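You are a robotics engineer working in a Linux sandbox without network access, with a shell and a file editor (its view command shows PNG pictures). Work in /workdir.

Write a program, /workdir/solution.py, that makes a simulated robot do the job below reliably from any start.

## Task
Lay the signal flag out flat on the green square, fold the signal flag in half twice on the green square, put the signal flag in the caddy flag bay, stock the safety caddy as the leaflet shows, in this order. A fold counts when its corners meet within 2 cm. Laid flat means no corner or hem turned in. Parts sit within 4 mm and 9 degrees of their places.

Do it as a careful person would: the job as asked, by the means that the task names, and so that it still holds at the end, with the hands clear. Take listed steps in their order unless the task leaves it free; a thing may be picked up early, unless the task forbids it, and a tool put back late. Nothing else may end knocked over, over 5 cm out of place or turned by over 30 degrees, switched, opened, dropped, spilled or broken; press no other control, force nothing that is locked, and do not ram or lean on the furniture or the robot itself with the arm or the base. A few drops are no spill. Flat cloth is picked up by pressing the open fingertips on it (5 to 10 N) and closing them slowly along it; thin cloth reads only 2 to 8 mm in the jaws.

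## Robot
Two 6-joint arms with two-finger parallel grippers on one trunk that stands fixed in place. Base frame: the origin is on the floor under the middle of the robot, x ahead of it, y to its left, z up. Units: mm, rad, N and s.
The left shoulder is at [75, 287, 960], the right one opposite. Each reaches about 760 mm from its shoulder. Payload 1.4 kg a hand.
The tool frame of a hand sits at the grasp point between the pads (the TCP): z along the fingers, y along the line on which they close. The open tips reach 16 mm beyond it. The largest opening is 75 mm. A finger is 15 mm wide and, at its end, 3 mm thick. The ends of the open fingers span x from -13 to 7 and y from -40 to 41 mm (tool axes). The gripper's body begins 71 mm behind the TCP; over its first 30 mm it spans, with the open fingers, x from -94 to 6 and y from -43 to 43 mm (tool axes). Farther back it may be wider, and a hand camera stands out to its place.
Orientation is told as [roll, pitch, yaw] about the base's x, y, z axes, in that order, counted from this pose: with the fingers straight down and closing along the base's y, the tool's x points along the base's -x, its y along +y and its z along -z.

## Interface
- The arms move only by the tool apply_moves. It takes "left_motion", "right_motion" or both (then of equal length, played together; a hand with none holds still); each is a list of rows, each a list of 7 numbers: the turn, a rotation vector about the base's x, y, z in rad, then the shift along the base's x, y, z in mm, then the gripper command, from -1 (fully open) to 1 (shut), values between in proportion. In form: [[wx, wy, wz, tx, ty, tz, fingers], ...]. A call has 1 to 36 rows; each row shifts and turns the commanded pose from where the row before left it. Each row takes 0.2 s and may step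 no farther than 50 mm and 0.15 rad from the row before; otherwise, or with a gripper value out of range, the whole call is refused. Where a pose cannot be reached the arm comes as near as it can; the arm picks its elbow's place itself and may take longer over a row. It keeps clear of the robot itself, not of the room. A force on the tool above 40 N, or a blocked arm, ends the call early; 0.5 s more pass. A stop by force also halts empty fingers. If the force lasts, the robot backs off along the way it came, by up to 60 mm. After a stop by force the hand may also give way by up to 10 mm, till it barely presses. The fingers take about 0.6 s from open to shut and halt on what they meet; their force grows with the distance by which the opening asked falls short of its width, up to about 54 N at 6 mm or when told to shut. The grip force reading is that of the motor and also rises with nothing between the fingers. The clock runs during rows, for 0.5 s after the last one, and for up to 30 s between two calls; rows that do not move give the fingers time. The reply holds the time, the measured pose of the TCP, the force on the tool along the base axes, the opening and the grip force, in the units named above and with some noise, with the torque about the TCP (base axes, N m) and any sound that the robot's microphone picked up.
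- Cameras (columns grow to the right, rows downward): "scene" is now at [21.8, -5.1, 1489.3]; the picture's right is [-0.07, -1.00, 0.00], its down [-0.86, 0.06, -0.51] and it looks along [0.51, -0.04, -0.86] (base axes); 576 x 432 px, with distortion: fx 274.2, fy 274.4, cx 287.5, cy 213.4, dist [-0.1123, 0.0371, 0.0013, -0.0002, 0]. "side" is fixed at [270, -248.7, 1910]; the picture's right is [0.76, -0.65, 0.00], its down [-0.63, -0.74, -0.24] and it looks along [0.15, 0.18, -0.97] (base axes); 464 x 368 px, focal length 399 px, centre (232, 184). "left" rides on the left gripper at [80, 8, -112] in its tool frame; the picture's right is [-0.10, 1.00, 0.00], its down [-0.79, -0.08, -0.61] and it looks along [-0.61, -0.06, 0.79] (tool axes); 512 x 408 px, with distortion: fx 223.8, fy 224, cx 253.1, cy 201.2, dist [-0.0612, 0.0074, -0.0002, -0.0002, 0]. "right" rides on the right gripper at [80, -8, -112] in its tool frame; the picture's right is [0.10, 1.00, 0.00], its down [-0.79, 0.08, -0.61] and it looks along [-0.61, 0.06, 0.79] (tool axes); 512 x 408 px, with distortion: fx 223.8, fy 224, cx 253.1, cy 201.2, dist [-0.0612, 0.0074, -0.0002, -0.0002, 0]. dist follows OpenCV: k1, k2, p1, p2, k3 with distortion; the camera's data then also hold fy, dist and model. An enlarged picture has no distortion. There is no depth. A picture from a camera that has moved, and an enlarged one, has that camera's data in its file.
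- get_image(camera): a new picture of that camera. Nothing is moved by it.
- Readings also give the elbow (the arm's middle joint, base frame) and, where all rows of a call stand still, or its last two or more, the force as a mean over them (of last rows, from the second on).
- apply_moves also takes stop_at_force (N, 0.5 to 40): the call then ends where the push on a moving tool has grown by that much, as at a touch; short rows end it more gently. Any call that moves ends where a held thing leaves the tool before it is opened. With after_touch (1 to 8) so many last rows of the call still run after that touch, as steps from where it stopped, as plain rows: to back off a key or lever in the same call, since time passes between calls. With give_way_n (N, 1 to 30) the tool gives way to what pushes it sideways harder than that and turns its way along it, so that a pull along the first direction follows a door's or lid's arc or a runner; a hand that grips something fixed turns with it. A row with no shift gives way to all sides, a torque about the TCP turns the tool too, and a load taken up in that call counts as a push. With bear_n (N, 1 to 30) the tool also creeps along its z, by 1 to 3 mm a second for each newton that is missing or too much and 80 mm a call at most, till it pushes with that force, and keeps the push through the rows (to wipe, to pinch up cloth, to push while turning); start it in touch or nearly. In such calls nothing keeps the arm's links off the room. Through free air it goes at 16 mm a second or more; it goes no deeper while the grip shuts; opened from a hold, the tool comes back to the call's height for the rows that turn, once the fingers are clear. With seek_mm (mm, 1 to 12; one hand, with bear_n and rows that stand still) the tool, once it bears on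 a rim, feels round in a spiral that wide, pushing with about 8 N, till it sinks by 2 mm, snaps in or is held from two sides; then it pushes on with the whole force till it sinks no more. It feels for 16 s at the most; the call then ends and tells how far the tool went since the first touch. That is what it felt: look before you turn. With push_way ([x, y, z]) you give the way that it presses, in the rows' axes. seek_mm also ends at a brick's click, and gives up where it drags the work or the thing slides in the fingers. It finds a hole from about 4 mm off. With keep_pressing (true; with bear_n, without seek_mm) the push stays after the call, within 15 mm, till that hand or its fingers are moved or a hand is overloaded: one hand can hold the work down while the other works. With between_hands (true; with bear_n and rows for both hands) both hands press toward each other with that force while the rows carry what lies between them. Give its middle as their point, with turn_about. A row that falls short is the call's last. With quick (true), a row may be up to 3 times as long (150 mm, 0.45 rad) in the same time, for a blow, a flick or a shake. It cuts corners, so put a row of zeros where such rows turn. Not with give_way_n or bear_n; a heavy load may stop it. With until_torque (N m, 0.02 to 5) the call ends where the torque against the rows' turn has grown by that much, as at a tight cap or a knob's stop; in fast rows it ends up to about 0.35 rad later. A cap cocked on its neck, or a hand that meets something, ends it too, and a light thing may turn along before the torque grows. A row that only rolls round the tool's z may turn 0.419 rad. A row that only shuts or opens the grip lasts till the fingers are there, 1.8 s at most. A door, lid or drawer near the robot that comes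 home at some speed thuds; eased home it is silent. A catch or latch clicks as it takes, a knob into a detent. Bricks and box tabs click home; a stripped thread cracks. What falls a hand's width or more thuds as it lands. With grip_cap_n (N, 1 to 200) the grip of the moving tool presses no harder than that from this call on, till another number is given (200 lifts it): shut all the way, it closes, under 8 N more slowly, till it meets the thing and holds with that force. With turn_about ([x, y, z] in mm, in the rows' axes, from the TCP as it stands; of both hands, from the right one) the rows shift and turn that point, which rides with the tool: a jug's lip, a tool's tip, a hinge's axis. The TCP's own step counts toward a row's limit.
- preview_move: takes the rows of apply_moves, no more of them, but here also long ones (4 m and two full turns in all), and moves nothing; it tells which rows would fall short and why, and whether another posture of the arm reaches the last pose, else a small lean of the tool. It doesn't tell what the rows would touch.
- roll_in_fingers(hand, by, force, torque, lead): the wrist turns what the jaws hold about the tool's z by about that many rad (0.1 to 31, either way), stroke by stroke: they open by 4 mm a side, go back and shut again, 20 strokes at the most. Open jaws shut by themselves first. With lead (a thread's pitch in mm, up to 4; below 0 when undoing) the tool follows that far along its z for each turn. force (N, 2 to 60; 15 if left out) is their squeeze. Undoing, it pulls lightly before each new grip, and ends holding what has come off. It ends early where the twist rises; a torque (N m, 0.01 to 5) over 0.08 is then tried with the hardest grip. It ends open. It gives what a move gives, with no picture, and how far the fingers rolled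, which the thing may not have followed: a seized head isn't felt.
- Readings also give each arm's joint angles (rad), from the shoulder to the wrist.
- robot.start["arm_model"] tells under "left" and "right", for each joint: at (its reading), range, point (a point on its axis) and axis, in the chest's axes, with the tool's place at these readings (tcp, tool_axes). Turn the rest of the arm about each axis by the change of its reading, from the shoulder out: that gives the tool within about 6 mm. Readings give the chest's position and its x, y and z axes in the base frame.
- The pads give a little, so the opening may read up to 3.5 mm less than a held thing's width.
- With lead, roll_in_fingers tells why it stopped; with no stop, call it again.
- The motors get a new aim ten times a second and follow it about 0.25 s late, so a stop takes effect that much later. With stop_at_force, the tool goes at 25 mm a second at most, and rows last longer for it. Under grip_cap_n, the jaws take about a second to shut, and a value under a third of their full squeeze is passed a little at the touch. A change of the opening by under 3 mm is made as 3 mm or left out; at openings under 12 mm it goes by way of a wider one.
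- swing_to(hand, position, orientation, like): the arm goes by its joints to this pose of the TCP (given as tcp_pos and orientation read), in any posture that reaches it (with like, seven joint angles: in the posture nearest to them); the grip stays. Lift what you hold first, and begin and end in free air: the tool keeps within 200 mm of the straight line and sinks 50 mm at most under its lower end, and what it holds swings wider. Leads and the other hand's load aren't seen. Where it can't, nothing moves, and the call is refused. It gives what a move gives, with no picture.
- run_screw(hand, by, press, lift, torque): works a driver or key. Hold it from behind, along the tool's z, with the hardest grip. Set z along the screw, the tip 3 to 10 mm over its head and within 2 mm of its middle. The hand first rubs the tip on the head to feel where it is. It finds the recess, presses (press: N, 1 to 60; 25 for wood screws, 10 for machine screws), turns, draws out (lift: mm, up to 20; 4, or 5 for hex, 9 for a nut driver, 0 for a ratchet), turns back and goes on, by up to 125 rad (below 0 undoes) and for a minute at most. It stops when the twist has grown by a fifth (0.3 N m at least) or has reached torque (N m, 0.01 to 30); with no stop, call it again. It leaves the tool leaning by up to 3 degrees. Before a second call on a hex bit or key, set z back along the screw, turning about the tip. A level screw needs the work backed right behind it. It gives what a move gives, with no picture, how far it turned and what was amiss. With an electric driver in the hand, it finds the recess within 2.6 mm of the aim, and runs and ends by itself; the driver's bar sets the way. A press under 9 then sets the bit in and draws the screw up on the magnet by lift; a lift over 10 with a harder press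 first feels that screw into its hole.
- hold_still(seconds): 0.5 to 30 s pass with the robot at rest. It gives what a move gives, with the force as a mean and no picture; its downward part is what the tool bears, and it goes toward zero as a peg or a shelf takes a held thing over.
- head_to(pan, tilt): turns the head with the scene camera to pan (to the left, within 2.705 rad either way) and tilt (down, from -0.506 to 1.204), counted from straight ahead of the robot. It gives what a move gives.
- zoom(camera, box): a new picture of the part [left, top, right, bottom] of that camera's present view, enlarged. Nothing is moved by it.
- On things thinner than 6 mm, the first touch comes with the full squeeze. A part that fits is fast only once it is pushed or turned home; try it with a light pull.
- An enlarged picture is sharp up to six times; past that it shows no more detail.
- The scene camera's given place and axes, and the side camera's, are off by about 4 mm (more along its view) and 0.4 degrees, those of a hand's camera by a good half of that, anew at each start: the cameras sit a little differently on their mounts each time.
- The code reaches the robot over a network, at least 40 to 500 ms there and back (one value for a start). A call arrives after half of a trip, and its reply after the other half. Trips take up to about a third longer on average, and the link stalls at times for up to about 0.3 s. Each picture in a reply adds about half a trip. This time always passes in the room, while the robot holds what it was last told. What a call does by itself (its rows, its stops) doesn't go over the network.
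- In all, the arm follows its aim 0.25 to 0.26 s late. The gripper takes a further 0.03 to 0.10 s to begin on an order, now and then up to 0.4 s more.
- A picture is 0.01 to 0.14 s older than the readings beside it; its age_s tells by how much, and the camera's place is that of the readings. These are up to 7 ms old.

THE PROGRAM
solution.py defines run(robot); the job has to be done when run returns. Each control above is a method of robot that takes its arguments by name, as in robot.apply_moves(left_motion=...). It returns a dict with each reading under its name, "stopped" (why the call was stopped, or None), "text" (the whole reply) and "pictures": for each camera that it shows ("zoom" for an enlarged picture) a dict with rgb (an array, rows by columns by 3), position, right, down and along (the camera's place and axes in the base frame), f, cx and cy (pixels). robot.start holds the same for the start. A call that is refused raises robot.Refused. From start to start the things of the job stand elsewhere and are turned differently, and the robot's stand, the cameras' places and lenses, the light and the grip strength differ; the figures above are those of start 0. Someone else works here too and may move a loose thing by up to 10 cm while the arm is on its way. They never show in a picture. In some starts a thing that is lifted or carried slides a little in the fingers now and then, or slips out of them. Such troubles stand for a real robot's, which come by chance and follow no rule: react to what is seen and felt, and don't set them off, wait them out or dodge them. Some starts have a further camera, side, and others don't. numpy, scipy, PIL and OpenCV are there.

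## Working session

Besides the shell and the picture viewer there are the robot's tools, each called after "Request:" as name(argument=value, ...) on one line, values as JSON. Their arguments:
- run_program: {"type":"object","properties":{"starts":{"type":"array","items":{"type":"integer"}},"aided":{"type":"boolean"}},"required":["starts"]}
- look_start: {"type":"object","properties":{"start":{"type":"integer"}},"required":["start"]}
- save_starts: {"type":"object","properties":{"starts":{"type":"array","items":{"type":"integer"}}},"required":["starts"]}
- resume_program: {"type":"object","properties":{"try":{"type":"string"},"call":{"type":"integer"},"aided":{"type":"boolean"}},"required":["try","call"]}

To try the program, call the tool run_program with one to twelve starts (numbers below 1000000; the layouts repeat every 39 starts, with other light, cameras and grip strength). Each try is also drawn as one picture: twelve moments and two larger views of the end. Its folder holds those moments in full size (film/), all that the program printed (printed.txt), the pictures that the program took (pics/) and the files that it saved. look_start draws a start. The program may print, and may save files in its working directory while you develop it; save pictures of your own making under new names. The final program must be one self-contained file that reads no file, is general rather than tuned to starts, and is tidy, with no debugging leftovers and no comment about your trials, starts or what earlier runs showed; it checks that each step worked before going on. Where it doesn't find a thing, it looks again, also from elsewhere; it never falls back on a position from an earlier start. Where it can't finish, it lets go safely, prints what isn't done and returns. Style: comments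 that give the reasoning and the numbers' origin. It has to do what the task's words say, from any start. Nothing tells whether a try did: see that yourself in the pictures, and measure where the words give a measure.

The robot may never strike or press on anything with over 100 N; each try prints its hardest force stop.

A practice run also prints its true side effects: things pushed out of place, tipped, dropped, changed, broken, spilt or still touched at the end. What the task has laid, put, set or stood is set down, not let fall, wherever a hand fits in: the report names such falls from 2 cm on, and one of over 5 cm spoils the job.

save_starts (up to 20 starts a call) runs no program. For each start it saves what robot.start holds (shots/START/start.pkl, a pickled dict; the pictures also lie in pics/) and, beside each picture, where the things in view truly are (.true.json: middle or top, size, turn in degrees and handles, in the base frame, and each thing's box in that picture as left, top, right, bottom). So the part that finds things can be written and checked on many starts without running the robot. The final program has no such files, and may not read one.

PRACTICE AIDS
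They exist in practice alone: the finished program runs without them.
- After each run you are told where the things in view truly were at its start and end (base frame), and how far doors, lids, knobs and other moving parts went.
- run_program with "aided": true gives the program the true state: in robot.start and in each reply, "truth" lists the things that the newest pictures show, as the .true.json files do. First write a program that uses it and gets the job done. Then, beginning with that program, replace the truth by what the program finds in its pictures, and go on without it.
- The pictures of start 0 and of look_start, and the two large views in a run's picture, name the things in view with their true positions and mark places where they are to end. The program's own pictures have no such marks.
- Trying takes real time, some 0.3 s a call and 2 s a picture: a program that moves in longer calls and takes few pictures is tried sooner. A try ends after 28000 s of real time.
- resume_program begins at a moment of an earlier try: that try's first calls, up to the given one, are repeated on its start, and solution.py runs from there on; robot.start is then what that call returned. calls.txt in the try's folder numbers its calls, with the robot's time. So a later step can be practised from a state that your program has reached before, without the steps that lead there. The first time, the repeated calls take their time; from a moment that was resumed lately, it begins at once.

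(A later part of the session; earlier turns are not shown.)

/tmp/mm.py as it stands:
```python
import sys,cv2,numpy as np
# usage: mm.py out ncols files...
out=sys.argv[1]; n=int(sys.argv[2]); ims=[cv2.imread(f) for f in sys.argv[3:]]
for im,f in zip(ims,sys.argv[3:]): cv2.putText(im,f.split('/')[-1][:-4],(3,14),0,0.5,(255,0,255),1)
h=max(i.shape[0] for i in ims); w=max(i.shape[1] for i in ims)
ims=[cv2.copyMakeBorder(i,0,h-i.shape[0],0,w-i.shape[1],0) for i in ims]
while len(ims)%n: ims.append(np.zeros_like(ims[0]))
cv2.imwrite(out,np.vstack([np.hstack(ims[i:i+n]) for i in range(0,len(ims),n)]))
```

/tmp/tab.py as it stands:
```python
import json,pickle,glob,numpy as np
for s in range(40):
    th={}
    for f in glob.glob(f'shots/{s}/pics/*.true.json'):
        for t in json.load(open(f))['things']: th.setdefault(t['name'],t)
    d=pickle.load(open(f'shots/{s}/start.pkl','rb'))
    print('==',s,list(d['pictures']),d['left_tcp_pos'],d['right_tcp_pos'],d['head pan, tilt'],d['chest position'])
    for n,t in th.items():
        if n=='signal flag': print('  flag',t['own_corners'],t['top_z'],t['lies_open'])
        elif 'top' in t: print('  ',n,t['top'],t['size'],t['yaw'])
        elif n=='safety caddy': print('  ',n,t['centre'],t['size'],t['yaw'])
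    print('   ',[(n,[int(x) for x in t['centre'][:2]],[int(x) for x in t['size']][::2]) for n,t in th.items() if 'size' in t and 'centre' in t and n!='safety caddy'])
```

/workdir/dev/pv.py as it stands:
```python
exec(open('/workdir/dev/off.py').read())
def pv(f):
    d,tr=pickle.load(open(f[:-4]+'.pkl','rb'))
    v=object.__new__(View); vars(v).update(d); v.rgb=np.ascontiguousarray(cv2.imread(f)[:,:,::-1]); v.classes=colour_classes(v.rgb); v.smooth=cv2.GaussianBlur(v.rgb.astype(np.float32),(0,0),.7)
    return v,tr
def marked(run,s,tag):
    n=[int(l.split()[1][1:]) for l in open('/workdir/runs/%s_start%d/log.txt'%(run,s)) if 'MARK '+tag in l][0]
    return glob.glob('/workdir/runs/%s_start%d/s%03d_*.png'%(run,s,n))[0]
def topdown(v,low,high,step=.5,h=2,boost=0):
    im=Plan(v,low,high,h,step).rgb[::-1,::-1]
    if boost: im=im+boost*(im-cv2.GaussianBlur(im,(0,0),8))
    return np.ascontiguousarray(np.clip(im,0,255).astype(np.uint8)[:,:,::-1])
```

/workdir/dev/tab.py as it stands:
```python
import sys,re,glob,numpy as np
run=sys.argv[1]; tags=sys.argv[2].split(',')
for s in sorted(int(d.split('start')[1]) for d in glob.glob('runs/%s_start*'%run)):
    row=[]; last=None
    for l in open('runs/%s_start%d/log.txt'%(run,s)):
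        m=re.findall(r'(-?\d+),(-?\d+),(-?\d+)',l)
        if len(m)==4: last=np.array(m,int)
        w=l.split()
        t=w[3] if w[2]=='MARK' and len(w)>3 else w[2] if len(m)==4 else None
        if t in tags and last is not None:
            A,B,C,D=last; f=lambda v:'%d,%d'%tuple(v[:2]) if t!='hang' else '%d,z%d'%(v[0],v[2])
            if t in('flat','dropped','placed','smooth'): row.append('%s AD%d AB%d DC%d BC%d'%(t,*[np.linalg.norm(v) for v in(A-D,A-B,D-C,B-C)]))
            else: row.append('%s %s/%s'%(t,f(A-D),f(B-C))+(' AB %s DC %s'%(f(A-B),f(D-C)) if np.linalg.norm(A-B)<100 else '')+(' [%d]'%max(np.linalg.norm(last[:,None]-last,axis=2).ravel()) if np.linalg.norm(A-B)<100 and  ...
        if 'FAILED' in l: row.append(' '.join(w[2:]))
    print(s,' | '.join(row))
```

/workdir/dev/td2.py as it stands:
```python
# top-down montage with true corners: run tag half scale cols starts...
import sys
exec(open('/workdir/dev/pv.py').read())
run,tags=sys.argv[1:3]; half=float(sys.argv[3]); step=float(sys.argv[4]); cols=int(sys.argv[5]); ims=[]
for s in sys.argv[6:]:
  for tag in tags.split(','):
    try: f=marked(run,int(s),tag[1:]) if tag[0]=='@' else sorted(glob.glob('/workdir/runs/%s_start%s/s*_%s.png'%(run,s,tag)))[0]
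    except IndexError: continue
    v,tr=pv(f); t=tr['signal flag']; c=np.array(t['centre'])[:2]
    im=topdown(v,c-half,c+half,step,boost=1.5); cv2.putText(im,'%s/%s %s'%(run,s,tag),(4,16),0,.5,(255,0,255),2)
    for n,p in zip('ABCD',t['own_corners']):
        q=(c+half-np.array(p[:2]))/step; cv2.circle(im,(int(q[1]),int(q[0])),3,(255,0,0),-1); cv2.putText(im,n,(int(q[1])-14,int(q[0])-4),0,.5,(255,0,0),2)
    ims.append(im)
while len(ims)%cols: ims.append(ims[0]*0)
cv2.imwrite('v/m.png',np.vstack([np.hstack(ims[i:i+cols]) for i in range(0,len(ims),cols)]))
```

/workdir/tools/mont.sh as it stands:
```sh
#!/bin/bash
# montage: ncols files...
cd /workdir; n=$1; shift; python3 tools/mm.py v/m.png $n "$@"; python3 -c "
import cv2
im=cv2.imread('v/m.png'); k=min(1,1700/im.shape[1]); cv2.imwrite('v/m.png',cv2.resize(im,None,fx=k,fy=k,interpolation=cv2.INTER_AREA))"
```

Request:
run_program(starts=[8,9,10,11,12,13,14,15,16,17,18,19], aided=true)

```text
start 8: the program ran to its end; ended at 472 s after 218 calls; force stops 0; side effects: none; picture: runs/136_start8/film.png
truly, at the start (base frame, mm): signal flag middle [432.0, 244.0, 743.0], its own corners [[259.0, 370.0, 740.0], [298.0, 78.0, 740.0], [492.0, 313.0, 741.0], [557.0, 432.0, 740.0]], 74% lying open; green square top [435.0, 265.0, 740.0], turned -90.0 degrees; caddy flag bay top [387.0, -85.0, 744.0], turned -90.0 degrees; signal horn middle [760.0, -279.0, 804.0], turned 140.0 degrees; flashlight middle [442.0, -398.0, 797.0], turned 173.0 degrees; spare plug tube middle [348.0, -430.0, 790.0], turned -127.0 degrees; shear pin tube middle [545.0, -348.0, 775.0], turned 41.0 degrees; large bung middle [366.0, -329.0, 782.0], turned 138.0 degrees; medium bung middle [458.0, -341.0, 776.0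], turned -82.0 degrees; small bung middle [294.0, -288.0, 770.0], turned 55.0 degrees; patch tub middle [295.0, -370.0, 778.0], turned 179.0 degrees; safety caddy middle [450.0, -85.0, 760.0], turned -90.0 degrees
truly, at the end (base frame, mm): signal flag middle [385.0, 265.0, 743.0], its own corners [[438.0, 139.0, 741.0], [446.0, 448.0, 741.0], [437.0, 456.0, 740.0], [434.0, 128.0, 740.0]], 43% lying open; green square top [435.0, 265.0, 740.0], turned -90.0 degrees; caddy flag bay top [387.0, -85.0, 744.0], turned -90.0 degrees; signal horn middle [760.0, -279.0, 804.0], turned 140.0 degrees; flashlight middle [442.0, -398.0, 797.0], turned 173.0 degrees; spare plug tube middle [348.0, -430.0, 790.0], turned -127.0 degrees; shear pin tube middle [545.0, -348.0, 775.0], turned 41.0 degrees; large bung middle [366.0, -329.0, 782.0], turned 138.0 degrees; medium bung middle [458.0, -341.0, 776.0], turned -82.0 degrees; small bung middle [294.0, -288.0, 770.0], turned 55.0 degrees; patch tub middle [295.0, -370.0, 778.0], turned 179.0 degrees

start 9: the program ran to its end; ended at 381 s after 184 calls; force stops 0; side effects: none; picture: runs/136_start9/film.png
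truly, at the start (base frame, mm): signal flag middle [480.0, 224.0, 743.0], its own corners [[330.0, 377.0, 740.0], [321.0, 81.0, 740.0], [550.0, 282.0, 741.0], [635.0, 389.0, 740.0]], 74% lying open; green square top [435.0, 215.0, 740.0], turned -90.0 degrees; caddy flag bay top [387.0, -135.0, 744.0], turned -90.0 degrees; signal horn middle [344.0, -391.0, 804.0], turned 115.0 degrees; flashlight middle [591.0, -375.0, 797.0], turned -27.0 degrees; spare plug tube middle [465.0, -376.0, 790.0], turned -173.0 degrees; shear pin tube middle [260.0, -338.0, 775.0], turned 173.0 degrees; large bung middle [388.0, -304.0, 782.0], turned -103.0 degrees; medium bung middle [588.0, -483.0, 776.0], turned -137.0 degrees; small bung middle [331.0, -307.0, 770.0], turned 122.0 degrees; patch tub middle [486.0, -307.0, 778.0], turned 159.0 degrees; safety caddy middle [450.0, -135.0, 760.0], turned -90.0 degrees
truly, at the end (base frame, mm): signal flag middle [473.0, 193.0, 748.0], its own corners [[498.0, 12.0, 740.0], [475.0, 375.0, 740.0], [435.0, 380.0, 740.0], [442.0, 16.0, 744.0]], 29% lying open; green square top [435.0, 215.0, 740.0], turned -90.0 degrees; caddy flag bay top [387.0, -135.0, 744.0], turned -90.0 degrees; signal horn middle [344.0, -391.0, 804.0], turned 115.0 degrees; flashlight middle [591.0, -375.0, 797.0], turned -27.0 degrees; spare plug tube middle [465.0, -376.0, 790.0], turned -173.0 degrees; shear pin tube middle [260.0, -338.0, 775.0], turned 173.0 degrees; large bung middle [388.0, -304.0, 782.0], turned -103.0 degrees; medium bung middle [588.0, -483.0, 776.0], turned -137.0 degrees; small bung middle [331.0, -307.0, 770.0], turned 122.0 degrees; patch tub middle [486.0, -307.0, 778.0], turned 159.0 degrees; safety caddy middle [450.0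, -135.0, 760.0], turned -90.0 degrees; caddy leaflet middle [790.0, -41.0, 873.0], turned -98.0 degrees

start 10: the program ran to its end; ended at 522 s after 229 calls; force stops 1, the hardest at 121 N; side effects: none; picture: runs/136_start10/film.png
truly, at the start (base frame, mm): signal flag middle [473.0, 227.0, 743.0], its own corners [[319.0, 375.0, 740.0], [318.0, 80.0, 740.0], [541.0, 288.0, 741.0], [624.0, 396.0, 740.0]], 73% lying open; green square top [435.0, 165.0, 740.0], turned -90.0 degrees; caddy flag bay top [387.0, -185.0, 744.0], turned -90.0 degrees; signal horn middle [525.0, -440.0, 804.0], turned 0.0 degrees; flashlight middle [356.0, -448.0, 797.0], turned 126.0 degrees; spare plug tube middle [431.0, -448.0, 790.0], turned 119.0 degrees; shear pin tube middle [318.0, -338.0, 775.0], turned -179.0 degrees; large bung middle [446.0, -568.0, 782.0], turned -8.0 degrees; medium bung middle [274.0, -394.0, 776.0], turned -152.0 degrees; small bung middle [475.0, -355.0, 770.0], turned -168.0 degrees; patch tub middle [551.0, -362.0, 778.0], turned 156.0 degrees; safety caddy middle [450.0, -185.0, 760.0], turned -90.0 degrees
truly, at the end (base frame, mm): signal flag middle [379.0, 167.0, 745.0], its own corners [[440.0, 44.0, 741.0], [438.0, 353.0, 740.0], [423.0, 360.0, 740.0], [435.0, 19.0, 750.0]], 42% lying open; green square top [435.0, 165.0, 740.0], turned -90.0 degrees; caddy flag bay top [387.0, -185.0, 744.0], turned -90.0 degrees; signal horn middle [525.0, -440.0, 804.0], turned 0.0 degrees; flashlight middle [356.0, -448.0, 797.0], turned 126.0 degrees; spare plug tube middle [431.0, -448.0, 790.0], turned 119.0 degrees; shear pin tube middle [318.0, -338.0, 775.0], turned -179.0 degrees; large bung middle [446.0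, -568.0, 782.0], turned -8.0 degrees; medium bung middle [274.0, -394.0, 776.0], turned -152.0 degrees; small bung middle [475.0, -355.0, 770.0], turned -168.0 degrees; patch tub middle [551.0, -362.0, 778.0], turned 156.0 degrees

start 11: the program ran to its end; ended at 517 s after 252 calls; force stops 0; side effects: none; picture: runs/136_start11/film.png
truly, at the start (base frame, mm): signal flag middle [449.0, 167.0, 743.0], its own corners [[329.0, 345.0, 740.0], [266.0, 57.0, 740.0], [529.0, 211.0, 741.0], [631.0, 302.0, 740.0]], 74% lying open; green square top [385.0, 165.0, 740.0], turned -90.0 degrees; caddy flag bay top [337.0, -185.0, 744.0], turned -90.0 degrees; signal horn middle [652.0, -438.0, 804.0], turned -76.0 degrees; flashlight middle [303.0, -545.0, 797.0], turned 157.0 degrees; spare plug tube middle [480.0, -347.0, 790.0], turned -63.0 degrees; shear pin tube middle [485.0, -452.0, 775.0], turned 175.0 degrees; large bung middle [409.0, -369.0, 782.0], turned -14.0 degrees; medium bung middle [535.0, -413.0, 776.0], turned -122.0 degrees; small bung middle [323.0, -487.0, 770.0], turned 9.0 degrees; patch tub middle [228.0, -357.0, 778.0], turned -52.0 degrees; safety caddy middle [400.0, -185.0, 760.0], turned -90.0 degrees
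truly, at the end (base frame, mm): signal flag middle [331.0, -200.0, 748.0], its own corners [[388.0, -129.0, 756.0], [391.0, -114.0, 744.0], [386.0, -110.0, 744.0], [376.0, -140.0, 761.0]], 22% lying open; green square top [385.0, 165.0, 740.0], turned -90.0 degrees; caddy flag bay top [337.0, -185.0, 744.0], turned -90.0 degrees; signal horn middle [652.0, -438.0, 804.0], turned -76.0 degrees; flashlight middle [303.0, -545.0, 797.0], turned 157.0 degrees; spare plug tube middle [480.0, -347.0, 790.0], turned -63.0 degrees; shear pin tube middle [485.0, -452.0, 775.0], turned 175.0 degrees; large bung middle [409.0, -369.0, 782.0], turned -14.0 degrees; medium bung middle [535.0, -413.0, 776.0], turned -122.0 degrees; small bung middle [323.0, -487.0, 770.0], turned 9.0 degrees; patch tub middle [228.0, -357.0, 778.0], turned -52.0 degrees

start 12: the program ran to its end; ended at 515 s after 224 calls; force stops 0; side effects: none; picture: runs/136_start12/film.png
truly, at the start (base frame, mm): signal flag middle [430.0, 161.0, 743.0], its own corners [[312.0, 340.0, 740.0], [247.0, 52.0, 740.0], [510.0, 206.0, 741.0], [614.0, 294.0, 740.0]], 74% lying open; green square top [385.0, 165.0, 740.0], turned -90.0 degrees; caddy flag bay top [337.0, -185.0, 744.0], turned -90.0 degrees; signal horn middle [384.0, -355.0, 804.0], turned -143.0 degrees; flashlight middle [603.0, -537.0, 797.0], turned 177.0 degrees; spare plug tube middle [625.0, -451.0, 790.0], turned 79.0 degrees; shear pin tube middle [335.0, -537.0, 775.0], turned 13.0 degrees; large bung middle [423.0, -540.0, 782.0], turned 168.0 degrees; medium bung middle [485.0, -370.0, 776.0], turned -87.0 degrees; small bung middle [234.0, -423.0, 770.0], turned -111.0 degrees; patch tub middle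 [332.0, -465.0, 778.0], turned -130.0 degrees; safety caddy middle [400.0, -185.0, 760.0], turned -90.0 degrees
truly, at the end (base frame, mm): signal flag middle [393.0, 273.0, 747.0], its own corners [[458.0, 320.0, 759.0], [455.0, 356.0, 741.0], [457.0, 358.0, 740.0], [427.0, 297.0, 746.0]], 20% lying open; green square top [385.0, 165.0, 740.0], turned -90.0 degrees; caddy flag bay top [337.0, -185.0, 744.0], turned -90.0 degrees; signal horn middle [384.0, -355.0, 804.0], turned -143.0 degrees; flashlight middle [603.0, -537.0, 797.0], turned 177.0 degrees; spare plug tube middle [625.0, -451.0, 790.0], turned 79.0 degrees; shear pin tube middle [335.0, -537.0, 775.0], turned 13.0 degrees; large bung middle [423.0, -540.0, 782.0], turned 168.0 degrees; medium bung middle [485.0, -370.0, 776.0], turned -87.0 degrees; small bung middle [234.0, -423.0, 770.0], turned -111.0 degrees; patch tub middle [332.0, -465.0, 778.0], turned -130.0 degrees

start 13: the program ran to its end; ended at 425 s after 200 calls; force stops 0; side effects: none; picture: runs/136_start13/film.png
truly, at the start (base frame, mm): signal flag middle [374.0, 94.0, 743.0], its own corners [[210.0, 231.0, 740.0], [230.0, -64.0, 740.0], [438.0, 159.0, 741.0], [512.0, 274.0, 740.0]], 74% lying open; green square top [385.0, 115.0, 740.0], turned -90.0 degrees; caddy flag bay top [337.0, -235.0, 744.0], turned -90.0 degrees; signal horn middle [447.0, -556.0, 804.0], turned -11.0 degrees; flashlight middle [436.0, -455.0, 797.0], turned 87.0 degrees; spare plug tube middle [314.0, -460.0, 790.0], turned 134.0 degrees; shear pin tube middle [536.0, -504.0, 775.0], turned 130.0 degrees; large bung middle [309.0, -590.0, 782.0], turned 1.0 degrees; medium bung middle [213.0, -471.0,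 776.0], turned 150.0 degrees; small bung middle [432.0, -388.0, 770.0], turned 2.0 degrees; patch tub middle [354.0, -399.0, 778.0], turned -80.0 degrees; safety caddy middle [400.0, -235.0, 760.0], turned -90.0 degrees
truly, at the end (base frame, mm): signal flag middle [398.0, 107.0, 743.0], its own corners [[463.0, -18.0, 741.0], [461.0, 286.0, 740.0], [448.0, 299.0, 740.0], [454.0, -38.0, 740.0]], 40% lying open; green square top [385.0, 115.0, 740.0], turned -90.0 degrees; caddy flag bay top [337.0, -235.0, 744.0], turned -90.0 degrees; signal horn middle [447.0, -556.0, 804.0], turned -11.0 degrees; flashlight middle [436.0, -455.0, 797.0], turned 87.0 degrees; spare plug tube middle [314.0, -460.0, 790.0], turned 134.0 degrees; shear pin tube middle [536.0, -504.0, 775.0], turned 130.0 degrees; large bung middle [309.0, -590.0, 782.0], turned 1.0 degrees; medium bung middle [213.0, -471.0, 776.0], turned 150.0 degrees; small bung middle [432.0, -388.0, 770.0], turned 2.0 degrees; patch tub middle [354.0, -399.0, 778.0], turned -80.0 degrees

start 14: the program ran to its end; ended at 566 s after 223 calls; force stops 0; side effects: none; picture: runs/136_start14/film.png
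truly, at the start (base frame, mm): signal flag middle [437.0, 75.0, 743.0], its own corners [[292.0, 233.0, 740.0], [273.0, -62.0, 740.0], [508.0, 132.0, 741.0], [597.0, 236.0, 740.0]], 74% lying open; green square top [385.0, 65.0, 740.0], turned -90.0 degrees; caddy flag bay top [337.0, -285.0, 744.0], turned -90.0 degrees; signal horn middle [373.0, -542.0, 804.0], turned -36.0 degrees; flashlight middle [480.0, -455.0, 797.0], turned -4.0 degrees; spare plug tube middle [530.0, -511.0, 790.0], turned -71.0 degrees; shear pin tube middle [403.0, -464.0, 775.0], turned -5.0 degrees; large bung middle [252.0, -639.0, 782.0], turned -91.0 degrees; medium bung middle [287.0, -506.0, 776.0], turned 50.0 degrees; small bung middle [455.0, -655.0, 770.0], turned -21.0 degrees; patch tub middle [205.0, -516.0, 778.0], turned -61.0 degrees; safety caddy middle [400.0, -285.0, 760.0], turned -90.0 degrees
truly, at the end (base frame, mm): signal flag middle [406.0, 34.0, 744.0], its own corners [[551.0, 167.0, 740.0], [256.0, 199.0, 740.0], [226.0, -96.0, 740.0], [554.0, -126.0, 740.0]], 82% lying open; green square top [385.0, 65.0, 740.0], turned -90.0 degrees; caddy flag bay top [337.0, -285.0, 744.0], turned -90.0 degrees; signal horn middle [373.0, -542.0, 804.0], turned -36.0 degrees; flashlight middle [480.0, -455.0, 797.0], turned -4.0 degrees; spare plug tube middle [530.0, -511.0, 790.0], turned -71.0 degrees; shear pin tube middle [403.0, -464.0, 775.0], turned -5.0 degrees; large bung middle [252.0, -639.0, 782.0], turned -91.0 degrees; medium bung middle [287.0, -506.0, 776.0], turned 50.0 degrees; small bung middle [455.0, -655.0, 770.0], turned -21.0 degrees; patch tub middle [205.0, -516.0, 778.0], turned -61.0 degrees

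start 15: the program ran to its end; ended at 468 s after 220 calls; force stops 0; side effects: none; picture: runs/136_start15/film.png
truly, at the start (base frame, mm): signal flag middle [359.0, 174.0, 743.0], its own corners [[192.0, 308.0, 740.0], [218.0, 13.0, 740.0], [420.0, 240.0, 741.0], [493.0, 356.0, 740.0]], 74% lying open; green square top [385.0, 115.0, 740.0], turned -90.0 degrees; caddy flag bay top [337.0, -235.0, 744.0], turned -90.0 degrees; signal horn middle [375.0, -484.0, 804.0], turned 179.0 degrees; flashlight middle [476.0, -591.0, 797.0], turned -146.0 degrees; spare plug tube middle [269.0, -393.0, 790.0], turned -9.0 degrees; shear pin tube middle [434.0, -430.0, 775.0], turned -50.0 degrees; large bung middle [523.0, -440.0, 782.0], turned -12.0 degrees; medium bung middle [196.0, -431.0, 776.0], turned -75.0 degrees; small bung middle [262.0, -503.0, 770.0], turned -32.0 degrees; patch tub middle [442.0, -680.0, 778.0], turned -3.0 degrees; safety caddy middle [400.0, -235.0, 760.0], turned -90.0 degrees
truly, at the end (base frame, mm): signal flag middle [390.0, 107.0, 743.0], its own corners [[457.0, -38.0, 750.0], [448.0, 291.0, 740.0], [435.0, 300.0, 740.0], [441.0, -30.0, 761.0]], 42% lying open; green square top [385.0, 115.0, 740.0], turned -90.0 degrees; caddy flag bay top [337.0, -235.0, 744.0], turned -90.0 degrees; signal horn middle [375.0, -484.0, 804.0], turned 179.0 degrees; flashlight middle [476.0, -591.0, 797.0], turned -146.0 degrees; spare plug tube middle [269.0, -393.0, 790.0], turned -9.0 degrees; shear pin tube middle [434.0, -430.0, 775.0], turned -50.0 degrees; large bung middle [523.0, -440.0, 782.0], turned -12.0 degrees; medium bung middle [196.0, -431.0, 776.0], turned -75.0 degrees; small bung middle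 [262.0, -503.0, 770.0], turned -32.0 degrees; patch tub middle [442.0, -680.0, 778.0], turned -3.0 degrees

start 16: the program ran to its end; ended at 620 s after 290 calls; force stops 1, the hardest at 281 N; side effects: none; picture: runs/136_start16/film.png
truly, at the start (base frame, mm): signal flag middle [581.0, 240.0, 743.0], its own corners [[383.0, 321.0, 740.0], [491.0, 47.0, 740.0], [621.0, 322.0, 741.0], [658.0, 453.0, 740.0]], 74% lying open; green square top [535.0, 215.0, 740.0], turned -90.0 degrees; caddy flag bay top [487.0, -135.0, 744.0], turned -90.0 degrees; signal horn middle [667.0, -409.0, 804.0], turned -78.0 degrees; flashlight middle [495.0, -475.0, 797.0], turned -24.0 degrees; spare plug tube middle [556.0, -306.0, 790.0], turned 98.0 degrees; shear pin tube middle [406.0, -545.0, 775.0], turned -81.0 degrees; large bung middle [378.0, -322.0, 782.0], turned 68.0 degrees; medium bung middle [483.0, -350.0, 776.0], turned 81.0 degrees; small bung middle [439.0, -292.0, 770.0], turned 175.0 degrees; patch tub middle [599.0, -413.0, 778.0], turned 54.0 degrees
truly, at the end (base frame, mm): signal flag middle [442.0, 324.0, 749.0], its own corners [[482.0, 349.0, 764.0], [492.0, 404.0, 741.0], [491.0, 412.0, 740.0], [486.0, 343.0, 761.0]], 22% lying open; green square top [535.0, 215.0, 740.0], turned -90.0 degrees; caddy flag bay top [487.0, -135.0, 744.0], turned -90.0 degrees; signal horn middle [667.0, -409.0, 804.0], turned -78.0 degrees; flashlight middle [495.0, -475.0, 797.0], turned -24.0 degrees; spare plug tube middle [556.0, -306.0, 790.0], turned 98.0 degrees; shear pin tube middle [406.0, -545.0, 775.0], turned -81.0 degrees; large bung middle [378.0, -322.0, 782.0], turned 68.0 degrees; medium bung middle [483.0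, -350.0, 776.0], turned 81.0 degrees; small bung middle [439.0, -292.0, 770.0], turned 175.0 degrees; patch tub middle [599.0, -413.0, 778.0], turned 54.0 degrees

start 17: the program ran to its end; ended at 485 s after 212 calls; force stops 0; side effects: none; picture: runs/136_start17/film.png
truly, at the start (base frame, mm): signal flag middle [546.0, 113.0, 743.0], its own corners [[407.0, 276.0, 740.0], [378.0, -18.0, 740.0], [620.0, 167.0, 741.0], [712.0, 268.0, 740.0]], 74% lying open; green square top [485.0, 115.0, 740.0], turned -90.0 degrees; caddy flag bay top [437.0, -235.0, 744.0], turned -90.0 degrees; signal horn middle [471.0, -511.0, 804.0], turned 40.0 degrees; flashlight middle [326.0, -559.0, 797.0], turned 149.0 degrees; spare plug tube middle [488.0, -415.0, 790.0], turned -110.0 degrees; shear pin tube middle [399.0, -428.0, 775.0], turned 167.0 degrees; large bung middle [569.0, -558.0, 782.0], turned 168.0 degrees; medium bung middle [397.0, -490.0, 776.0], turned -150.0 degrees; small bung middle [457.0, -625.0, 770.0], turned -141.0 degrees; patch tub middle [704.0, -558.0, 778.0], turned -34.0 degrees; safety caddy middle [500.0, -235.0, 760.0], turned -90.0 degrees
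truly, at the end (base frame, mm): signal flag middle [386.0, 211.0, 748.0], its own corners [[425.0, 256.0, 753.0], [444.0, 309.0, 740.0], [434.0, 308.0, 740.0], [426.0, 234.0, 744.0]], 23% lying open; green square top [485.0, 115.0, 740.0], turned -90.0 degrees; caddy flag bay top [437.0, -235.0, 744.0], turned -90.0 degrees; signal horn middle [471.0, -511.0, 804.0], turned 40.0 degrees; flashlight middle [326.0, -559.0, 797.0], turned 149.0 degrees; spare plug tube middle [488.0, -415.0, 790.0], turned -110.0 degrees; shear pin tube middle [399.0, -428.0, 775.0], turned 167.0 degrees; large bung middle [569.0, -558.0, 782.0], turned 168.0 degrees; medium bung middle [397.0, -490.0, 776.0], turned -150.0 degrees; small bung middle [457.0, -625.0, 770.0], turned -141.0 degrees; patch tub middle [704.0, -558.0, 778.0], turned -34.0 degrees

start 18: the program ran to its end; ended at 547 s after 231 calls; force stops 1, the hardest at 435 N; side effects: none; picture: runs/136_start18/film.png
truly, at the start (base frame, mm): signal flag middle [420.0, 297.0, 743.0], its own corners [[260.0, 439.0, 740.0], [271.0, 144.0, 740.0], [485.0, 361.0, 741.0], [564.0, 473.0, 740.0]], 74% lying open; green square top [435.0, 265.0, 740.0], turned -90.0 degrees; caddy flag bay top [387.0, -85.0, 744.0], turned -90.0 degrees; signal horn middle [419.0, -476.0, 804.0], turned 90.0 degrees; flashlight middle [491.0, -391.0, 797.0], turned -178.0 degrees; spare plug tube middle [408.0, -243.0, 790.0], turned 30.0 degrees; shear pin tube middle [379.0, -302.0, 775.0], turned 34.0 degrees; large bung middle [654.0, -338.0, 782.0], turned 124.0 degrees; medium bung middle [298.0, -407.0, 776.0], turned -58.0 degrees; small bung middle [463.0, -251.0, 770.0], turned 178.0 degrees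; patch tub middle [492.0, -328.0, 778.0], turned 67.0 degrees; safety caddy middle [450.0, -85.0, 760.0], turned -90.0 degrees
truly, at the end (base frame, mm): signal flag middle [390.0, 375.0, 749.0], its own corners [[442.0, 438.0, 748.0], [450.0, 449.0, 741.0], [454.0, 454.0, 740.0], [436.0, 430.0, 756.0]], 22% lying open; green square top [435.0, 265.0, 740.0], turned -90.0 degrees; caddy flag bay top [387.0, -85.0, 744.0], turned -90.0 degrees; signal horn middle [419.0, -476.0, 804.0], turned 90.0 degrees; flashlight middle [491.0, -391.0, 797.0], turned -178.0 degrees; spare plug tube middle [408.0, -243.0, 790.0], turned 30.0 degrees; shear pin tube middle [379.0, -302.0, 775.0], turned 34.0 degrees; large bung middle [654.0, -338.0, 782.0], turned 124.0 degrees; medium bung middle [298.0, -407.0, 776.0], turned -58.0 degrees; small bung middle [463.0, -251.0, 770.0], turned 178.0 degrees; patch tub middle [492.0, -328.0, 778.0], turned 67.0 degrees

start 19: the program ran to its end; ended at 530 s after 221 calls; force stops 0; side effects: none; picture: runs/136_start19/film.png
truly, at the start (base frame, mm): signal flag middle [402.0, 196.0, 743.0], its own corners [[236.0, 331.0, 740.0], [260.0, 37.0, 740.0], [464.0, 263.0, 741.0], [537.0, 378.0, 740.0]], 74% lying open; green square top [435.0, 165.0, 740.0], turned -90.0 degrees; caddy flag bay top [387.0, -185.0, 744.0], turned -90.0 degrees; signal horn middle [294.0, -381.0, 804.0], turned 178.0 degrees; flashlight middle [497.0, -522.0, 797.0], turned -161.0 degrees; spare plug tube middle [355.0, -382.0, 790.0], turned -158.0 degrees; shear pin tube middle [278.0, -500.0, 775.0], turned -79.0 degrees; large bung middle [584.0, -419.0, 782.0], turned 9.0 degrees; medium bung middle [340.0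, -442.0, 776.0], turned -32.0 degrees; small bung middle [599.0, -357.0, 770.0], turned 66.0 degrees; patch tub middle [484.0, -377.0, 778.0], turned -77.0 degrees; safety caddy middle [450.0, -185.0, 760.0], turned -90.0 degrees
truly, at the end (base frame, mm): signal flag middle [378.0, 168.0, 744.0], its own corners [[447.0, 42.0, 740.0], [443.0, 350.0, 740.0], [441.0, 355.0, 740.0], [435.0, 38.0, 740.0]], 43% lying open; green square top [435.0, 165.0, 740.0], turned -90.0 degrees; caddy flag bay top [387.0, -185.0, 744.0], turned -90.0 degrees; signal horn middle [294.0, -381.0, 804.0], turned 178.0 degrees; flashlight middle [497.0, -522.0, 797.0], turned -161.0 degrees; spare plug tube middle [355.0, -382.0, 790.0], turned -158.0 degrees; shear pin tube middle [278.0, -500.0, 775.0], turned -79.0 degrees; large bung middle [584.0, -419.0, 782.0], turned 9.0 degrees; medium bung middle [340.0, -442.0, 776.0], turned -32.0 degrees; small bung middle [599.0, -357.0, 770.0], turned 66.0 degrees; patch tub middle [484.0, -377.0, 778.0], turned -77.0 degrees
```

```bash
cd /workdir; for s in 10 16 18; do echo == $s; grep -n -i "force on the tool\|blocked\|above 40" runs/136_start$s/trace.txt | cut -c1-420; n=$(grep -i "force on the tool\|blocked\|above 40" runs/136_start$s/trace.txt | head -1 | awk '{print $1}'); awk -v n=$n '$1>=n-3 && $1<n' runs/136_start$s/trace.txt | cut -c1-200; grep -B3 -A1 STOPPED runs/136_start$s/log.txt | cut -c1-170; done; python3 dev/tab.py 136 flat,one,lifted,landed,opened,two,BAY; grep -h "'inset'" runs/136_start{8,9,10,11,12,13,14,15,16,17,18,19}/log.txt | cut -c10-70
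```

```text
== 10
177:218 496.1 left 12 {'bear_n': 8, 'push_way': [0, 0, -1]} [425.4, 37.1, 757.6] [0.075, 0.031, 0.174] [-13.4, 1.9, 5.8] [0.62, -0.02, -0.29] 35.1 45.8 stopped in row 8 (left hand): the force on the tool passed its limit at 121 N (the readings are from after the stop); the commanded pose is now the measured one []
215 490.1 left 4 {} [426.8, 30.3, 757.1] [0.084, 0.037, 0.163] [2.5, -1.0, 8.0] [-0.33, -0.13, 0.04] 68.2 0.0 None []
216 491.6 left 4 {'bear_n': 8, 'push_way': [0, 0, -1]} [427.0, 30.5, 756.8] [0.084, 0.037, 0.163] [-2.5, 2.1, 7.8] [-0.26, -0.1, 0.02] 68.2 0.2 None []
1357 #210 FOLDED [383. 179.   6.] [126. 362.] 440,5,1 431,361,0 417,367,0 450,4,0 top 23 open 0.44 {'AD': 10, 'BC': 15, 'AB': 356, 'DC': 364, 'AC': 363, 'BD': 358}
1357 #210 RETRY
1357 #210 goal [431.75   7.88] [402.61 364.51] [407.08 322.75]
1438 #218 STOPPED stopped in row 8 (left hand): the force on the tool passed its limit at 121 N (the readings are from after the stop); the commanded pose is now the meas
1461 #221 took 1.7 [ -1.43 -24.7   23.85]
== 16
217:249 547.3 left 1 {} [491.1, 63.3, 758.0] [0.031, -0.174, 0.087] [-0.7, 0.5, 1.1] [0.03, 0.08, -0.01] 0.0 39.6 stopped in row 1 (left hand): the force on the tool passed its limit at 281 N (the readings are from after the stop); the commanded pose is now the measured one []
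247 546.1 left 12 {'bear_n': 8, 'push_way': [0, 0, -1]} [487.4, 63.9, 756.1] [0.024, -0.141, 0.098] [-2.1, -1.3, 6.2] [0.06, 0.02, 0.03] 19.8 0.0 None []
1547 #239 FOLDED [443. 227.   4.] [146. 365.] 512,39,3 498,404,1 494,414,0 508,49,0 top 15 open 0.46 {'AD': 11, 'BC': 11, 'AB': 365, 'DC': 365, 'AC': 375, 'BD': 355}
1547 #239 MARK one
1547 #239 goal [494.35  40.42] [468.36 411.  ] [469.97 388.06]
1617 #249 STOPPED stopped in row 1 (left hand): the force on the tool passed its limit at 281 N (the readings are from after the stop); the commanded pose is now the meas
1625 #250 took 0.0 [  4.56 -10.78  22.75]
== 18
166:208 502.4 left 12 {'bear_n': 8, 'push_way': [0, 0, -1]} [415.4, 128.8, 758.1] [-0.019, -0.037, 0.056] [2.5, -0.8, 3.8] [0.09, 0.03, -0.01] 21.8 0.0 stopped in row 9 (left hand): the force on the tool passed its limit at 435 N (the readings are from after the stop); the commanded pose is now the measured one []
205 497.5 left 4 {} [417.4, 110.5, 760.4] [-0.003, -0.052, 0.044] [-1.0, 0.2, 1.7] [0.01, 0.01, -0.02] 68.2 0.0 None []
206 499.2 left 4 {'bear_n': 8, 'push_way': [0, 0, -1]} [416.5, 109.7, 756.2] [-0.007, -0.047, 0.042] [-0.3, 1.0, 10.5] [-0.27, -0.03, -0.01] 68.2 0.0 None []
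1303 #200 FOLDED [383. 277.   2.] [148. 360.] 436,107,7 453,449,1 456,456,0 442,94,0 top 23 open 0.47 {'AD': 16, 'BC': 8, 'AB': 342, 'DC': 362, 'AC': 350, 'BD': 355}
1303 #200 RETRY
1303 #200 goal [424.08 102.45] [428.45 454.38] [429.64 412.39]
1349 #208 STOPPED stopped in row 9 (left hand): the force on the tool passed its limit at 435 N (the readings are from after the stop); the commanded pose is now the meas
1390 #211 took 1.6 [ -2.63 -11.82  15.11]
8 flat AD291 AB376 DC374 BC305 | one 9,-7/4,-2 | lifted -11,56/5,-4 | lifted 5,81/5,-3 | two 4,11/9,-8
9 flat AD299 AB373 DC375 BC305 | FAILED slip
10 flat AD292 AB374 DC375 BC305 | one -1,-11/13,-6 | lifted -10,79/14,-6 | lifted -5,107/15,-8 | two 5,25/15,-7
11 flat AD300 AB377 DC373 BC305 | one 2,-9/4,-3 | lifted 13,6/4,-4 | landed 13,1/3,-2 AB 2,-28 DC -8,-31 [37] | opened 10,3/2,-2 AB 0,-27 DC -8,-32 [38] | two 12,8/2,-2 AB 1,-13 DC -9,-23 [29] | BAY 12,11/5,-4 AB -3,-15 DC -10,-30 [35]
12 flat AD298 AB377 DC376 BC305 | one 6,2/-3,0 | lifted 8,83/-3,0 | lifted 28,6/-1,-3 | landed 28,11/-1,-1 AB 2,-39 DC -27,-51 [60] | opened 31,23/-2,-2 AB 3,-36 DC -30,-61 [68] | two 31,23/-2,-2 AB 3,-36 DC -30,-61 [68]
13 flat AD300 AB375 DC376 BC305 | one -6,-7/6,-7 | lifted 4,94/6,-9 | lifted 13,102/6,-7 | two 9,20/13,-13
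14 FAILED the flag would not lie flat
15 flat AD302 AB371 DC376 BC305 | one -4,-1/10,-8 | lifted 0,84/13,-10 | lifted 9,75/13,-9 | two 16,-8/13,-9
16 flat AD278 AB365 DC366 BC304 | one 4,-10/4,-10 | lifted 0,-8/3,-11 | lifted -3,-1/2,-10 | landed -2,2/0,-8 AB -13,-50 DC -11,-60 [61] | opened -3,6/1,-8 AB -10,-55 DC -6,-69 [72] | two -4,6/1,-8 AB -10,-55 DC -5,-69 [72]
17 flat AD288 AB370 DC365 BC305 | one -2,-5/11,-2 | lifted 2,77/11,-2 | lifted 2,8/11,-3 | landed 2,17/10,1 AB -20,-54 DC -12,-70 [74] | opened 0,22/10,1 AB -19,-53 DC -9,-74 [77] | two -1,22/10,1 AB -19,-53 DC -8,-74 [77]
18 flat AD288 AB366 DC375 BC304 | one -13,-2/-3,-7 | lifted -4,84/-3,-7 | lifted 7,13/-4,-6 | landed 7,11/-4,-5 AB -7,-30 DC -18,-46 [55] | opened 6,8/-4,-5 AB -8,-11 DC -18,-24 [34] | two 6,8/-4,-5 AB -8,-11 DC -18,-24 [34]
19 flat AD287 AB373 DC377 BC305 | one 11,-1/2,-4 | lifted 9,81/3,-5 | lifted 4,85/3,-5 | two 12,4/2,-5
{'inset': 28, 'bite': 33, 'ahead': 10, 'lean': 50, 'over': 5,
{'inset': 28, 'bite': 43, 'ahead': 10, 'lean': 50, 'over': 5,
{'inset': 28, 'bite': 33, 'ahead': 10, 'lean': 25, 'over': 0,
{'inset': 28, 'bite': 43, 'ahead': 10, 'lean': 25, 'over': 5,
{'inset': 40, 'bite': 33, 'ahead': 10, 'lean': 50, 'over': 5,
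{'inset': 40, 'bite': 43, 'ahead': 10, 'lean': 50, 'over': 0,
{'inset': 40, 'bite': 33, 'ahead': 10, 'lean': 25, 'over': 5,
{'inset': 40, 'bite': 43, 'ahead': 10, 'lean': 25, 'over': 5,
{'inset': 28, 'bite': 33, 'ahead': 10, 'lean': 50, 'over': 0,
{'inset': 28, 'bite': 43, 'ahead': 10, 'lean': 50, 'over': 5,
{'inset': 28, 'bite': 33, 'ahead': 10, 'lean': 25, 'over': 5,
{'inset': 28, 'bite': 43, 'ahead': 10, 'lean': 25, 'over': 0,
```

```bash
cd /workdir && for r in 132 122; do python3 dev/tab.py $r one,regrip,hang,two,BAY; done | cut -c1-230; python3 dev/td2.py 132 @two 125 0.6 4 1 4 5 6 7 8 9 11; cp v/m.png v/a.png; tools/mont.sh 4 runs/132_start{1,5,7,9}/s*_hang.png; python3 -c "
import cv2,numpy as np
a=cv2.imread('v/a.png');b=cv2.imread('v/m.png');b=cv2.resize(b,(a.shape[1],int(b.shape[0]*a.shape[1]/b.shape[1])));cv2.imwrite('v/m.png',np.vstack([a,b]))"
```

```text
1 one -2,12/6,7 | regrip -8,23/0,4 | hang -5,z-23/-8,z-4 AB -21,z-6 DC -24,z13 | two -4,15/-13,8 AB -12,5 DC -21,-2 [32] | BAY -10,19/-3,0 AB -17,9 DC -10,-10 [27]
2 one -191,25/-96,21 | regrip -210,-24/-97,32 | hang -176,z53/-75,z13 | two -181,-63/-91,-13 | BAY -156,-17/-86,-11 AB -71,-2 DC -1,4 [159]
3 one -248,40/-56,20 | regrip -238,-5/-85,41 | hang -180,z49/-48,z8 | two -162,-66/-52,4 | BAY -140,-22/-41,2
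4 one 6,4/0,2 | regrip 3,7/-4,2 | hang -3,z-16/6,z2 AB -10,z-3 DC -1,z15 | two 3,8/-12,10 AB -4,9 DC -19,11 [24] | BAY -2,17/-15,18 AB -3,3 DC -16,4 [27]
5 one -15,5/5,13 | regrip -9,7/1,12 | hang -9,z-13/-9,z3 AB -14,z2 DC -14,z18 | two -3,5/-12,-3 AB -19,4 DC -28,-4 [34] | BAY -8,8/-7,-7 AB -21,3 DC -20,-12 [32]
6 one -12,18/13,16 | regrip -7,25/9,14 | hang 1,z-22/-1,z3 AB -4,z-13 DC -6,z12 | two -1,23/-2,1 AB 7,18 DC 6,-4 [23] | BAY -5,25/4,-5 AB 8,16 DC 17,-14 [25]
7 one 6,7/12,8 | regrip -1,21/6,4 | hang 8,z-24/0,z0 AB 5,z-12 DC -3,z12 | two 2,20/0,0 AB 2,17 DC 0,-3 [20] | BAY 4,17/3,-5 AB 5,12 DC 4,-10 [17]
8 one 7,9/6,3 | regrip 8,8/-2,0 | hang 11,z-10/-5,z-5 AB 12,z7 DC -4,z12 | two 8,9/-16,10 AB 19,-4 DC -5,-3 [20] | BAY 3,13/-7,2 AB 19,-7 DC 9,-18 [25]
9 one 2,2/4,6 | regrip 7,1/0,6 | hang 10,z-4/-1,z2 AB 12,z8 DC 1,z14 | two 13,-4/-4,2 AB 16,-3 DC -1,3 [16] | BAY 13,-2/2,-4 AB 16,-2 DC 5,-4 [20]
10 one -4,6/-27,33 | regrip -5,11/-27,31 | hang 5,z-9/-36,z21 AB 10,z-17 DC -31,z13 | two -1,10/-36,-26 AB 12,25 DC -23,-11 [46] | BAY -9,31/-30,-21 AB 11,27 DC -10,-25 [38]
11 one -4,12/13,17 | regrip -4,13/19,17 | hang 11,z-14/-22,z-8 AB -4,z8 DC -37,z14 | two 3,11/-27,14 AB -10,-1 DC -40,2 [40] | BAY -10,33/-20,14 AB -6,-7 DC -16,-26 [41]
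12 one -42,-2/-11,8 | regrip -28,-14/-21,2 | hang -32,z6/-25,z-4 AB -31,z13 DC -24,z3 | two -32,-10/-36,11 AB -20,-15 DC -24,6 [56] | BAY -36,0/-34,16 AB -25,-17 DC -23,-1 [59]
0 one 0,14/4,5 | regrip -4,17/-2,-1 | hang -9,z-19/-11,z-6 AB -25,z-34 DC -27,z-21 | two -4,17/-13,7 AB -21,43 DC -30,33 [60] | BAY -5,11/-6,-1 AB -21,43 DC -22,31 [49]
1 one 15,-2/-2,3 | regrip 14,1/0,4 | hang 14,z-2/-12,z-5 AB 6,z18 DC -20,z15 | two 15,-2/-15,6 AB 13,-11 DC -17,-3 [17] | BAY 10,6/-11,2 AB 18,-5 DC -3,-9 [18]
2 one 20,1/4,1 | regrip 21,12/-8,-5 | hang 22,z-18/-11,z-9 AB -8,z5 DC -41,z14 | two 22,8/-14,10 AB 3,-6 DC -33,-4 [33] | BAY 18,8/-10,4 AB 11,-9 DC -17,-13 [21]
3 one 3,20/3,6 | regrip -4,24/-4,2 | hang 3,z-26/-8,z-3 AB -2,z3 DC -13,z26 | two -1,25/-12,3 AB 8,-3 DC -3,-25 [29] | BAY -7,28/-4,-10 AB 10,2 DC 13,-36 [38]
4 one 25,-13/3,-2 | regrip 30,-10/2,-3 | hang 14,z3/-3,z-11 AB 7,z17 DC -10,z3 | two 28,-10/-6,10 AB 20,-14 DC -14,6 [29] | BAY 17,-6/-4,0 AB 19,-8 DC -2,-2 [20]
5 one -12,18/2,4 | regrip -11,23/4,5 | hang -4,z-26/-8,z-3 AB 7,z25 DC 3,z48 | two -12,23/-17,6 AB 11,-22 DC 6,-39 [50] | BAY -12,26/-11,0 AB 17,-16 DC 18,-42 [51]
6 one -11,10/5,9 | regrip -16,17/-1,3 | hang -11,z-22/-16,z-8 AB -6,z-8 DC -11,z6 | two -15,16/-25,14 AB 4,11 DC -6,9 [33] | BAY -41,38/-22,18 AB -9,16 DC 10,-4 [56]
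7 one 23,-5/17,1 | regrip 21,-3/8,0 | hang 23,z5/3,z-6 AB -2,z5 DC -22,z-6 | two 23,-6/5,6 AB 7,-6 DC -11,6 [24] | BAY 26,8/5,-1 AB 14,-3 DC -7,-12 [28]
8 one -25,-20/-7,2 | regrip 3,-6/-9,0 | hang -13,z9/-21,z-3 AB -2,z14 DC -10,z2 | two -3,-6/-22,-2 AB 6,0 DC -13,4 [22] | BAY -5,-3/-11,-10 AB 6,-7 DC 0,-14 [17]
9 one -7,6/6,5 | regrip 7,11/-1,-3 | hang 3,z-17/-16,z-11 AB 5,z14 DC -14,z20 | two 5,13/-32,-2 AB 25,3 DC -12,-12 [32] | BAY 3,15/-19,-7 AB 26,-1 DC 4,-23 [30]
10 one 7,20/-258,44 | regrip 6,20/-210,71 | hang 24,z-14/-149,z121 | two 34,6/-130,-103 | BAY 19,9/-100,-83
11 one -28,46/4,14 | regrip -34,40/-1,9 | hang -10,z-33/-10,z1 AB -8,z-6 DC -8,z28 | two -23,32/-10,-3 AB -5,10 DC 8,-25 [39] | BAY -15,32/-7,-3 AB -3,1 DC 5,-34 [36]
```

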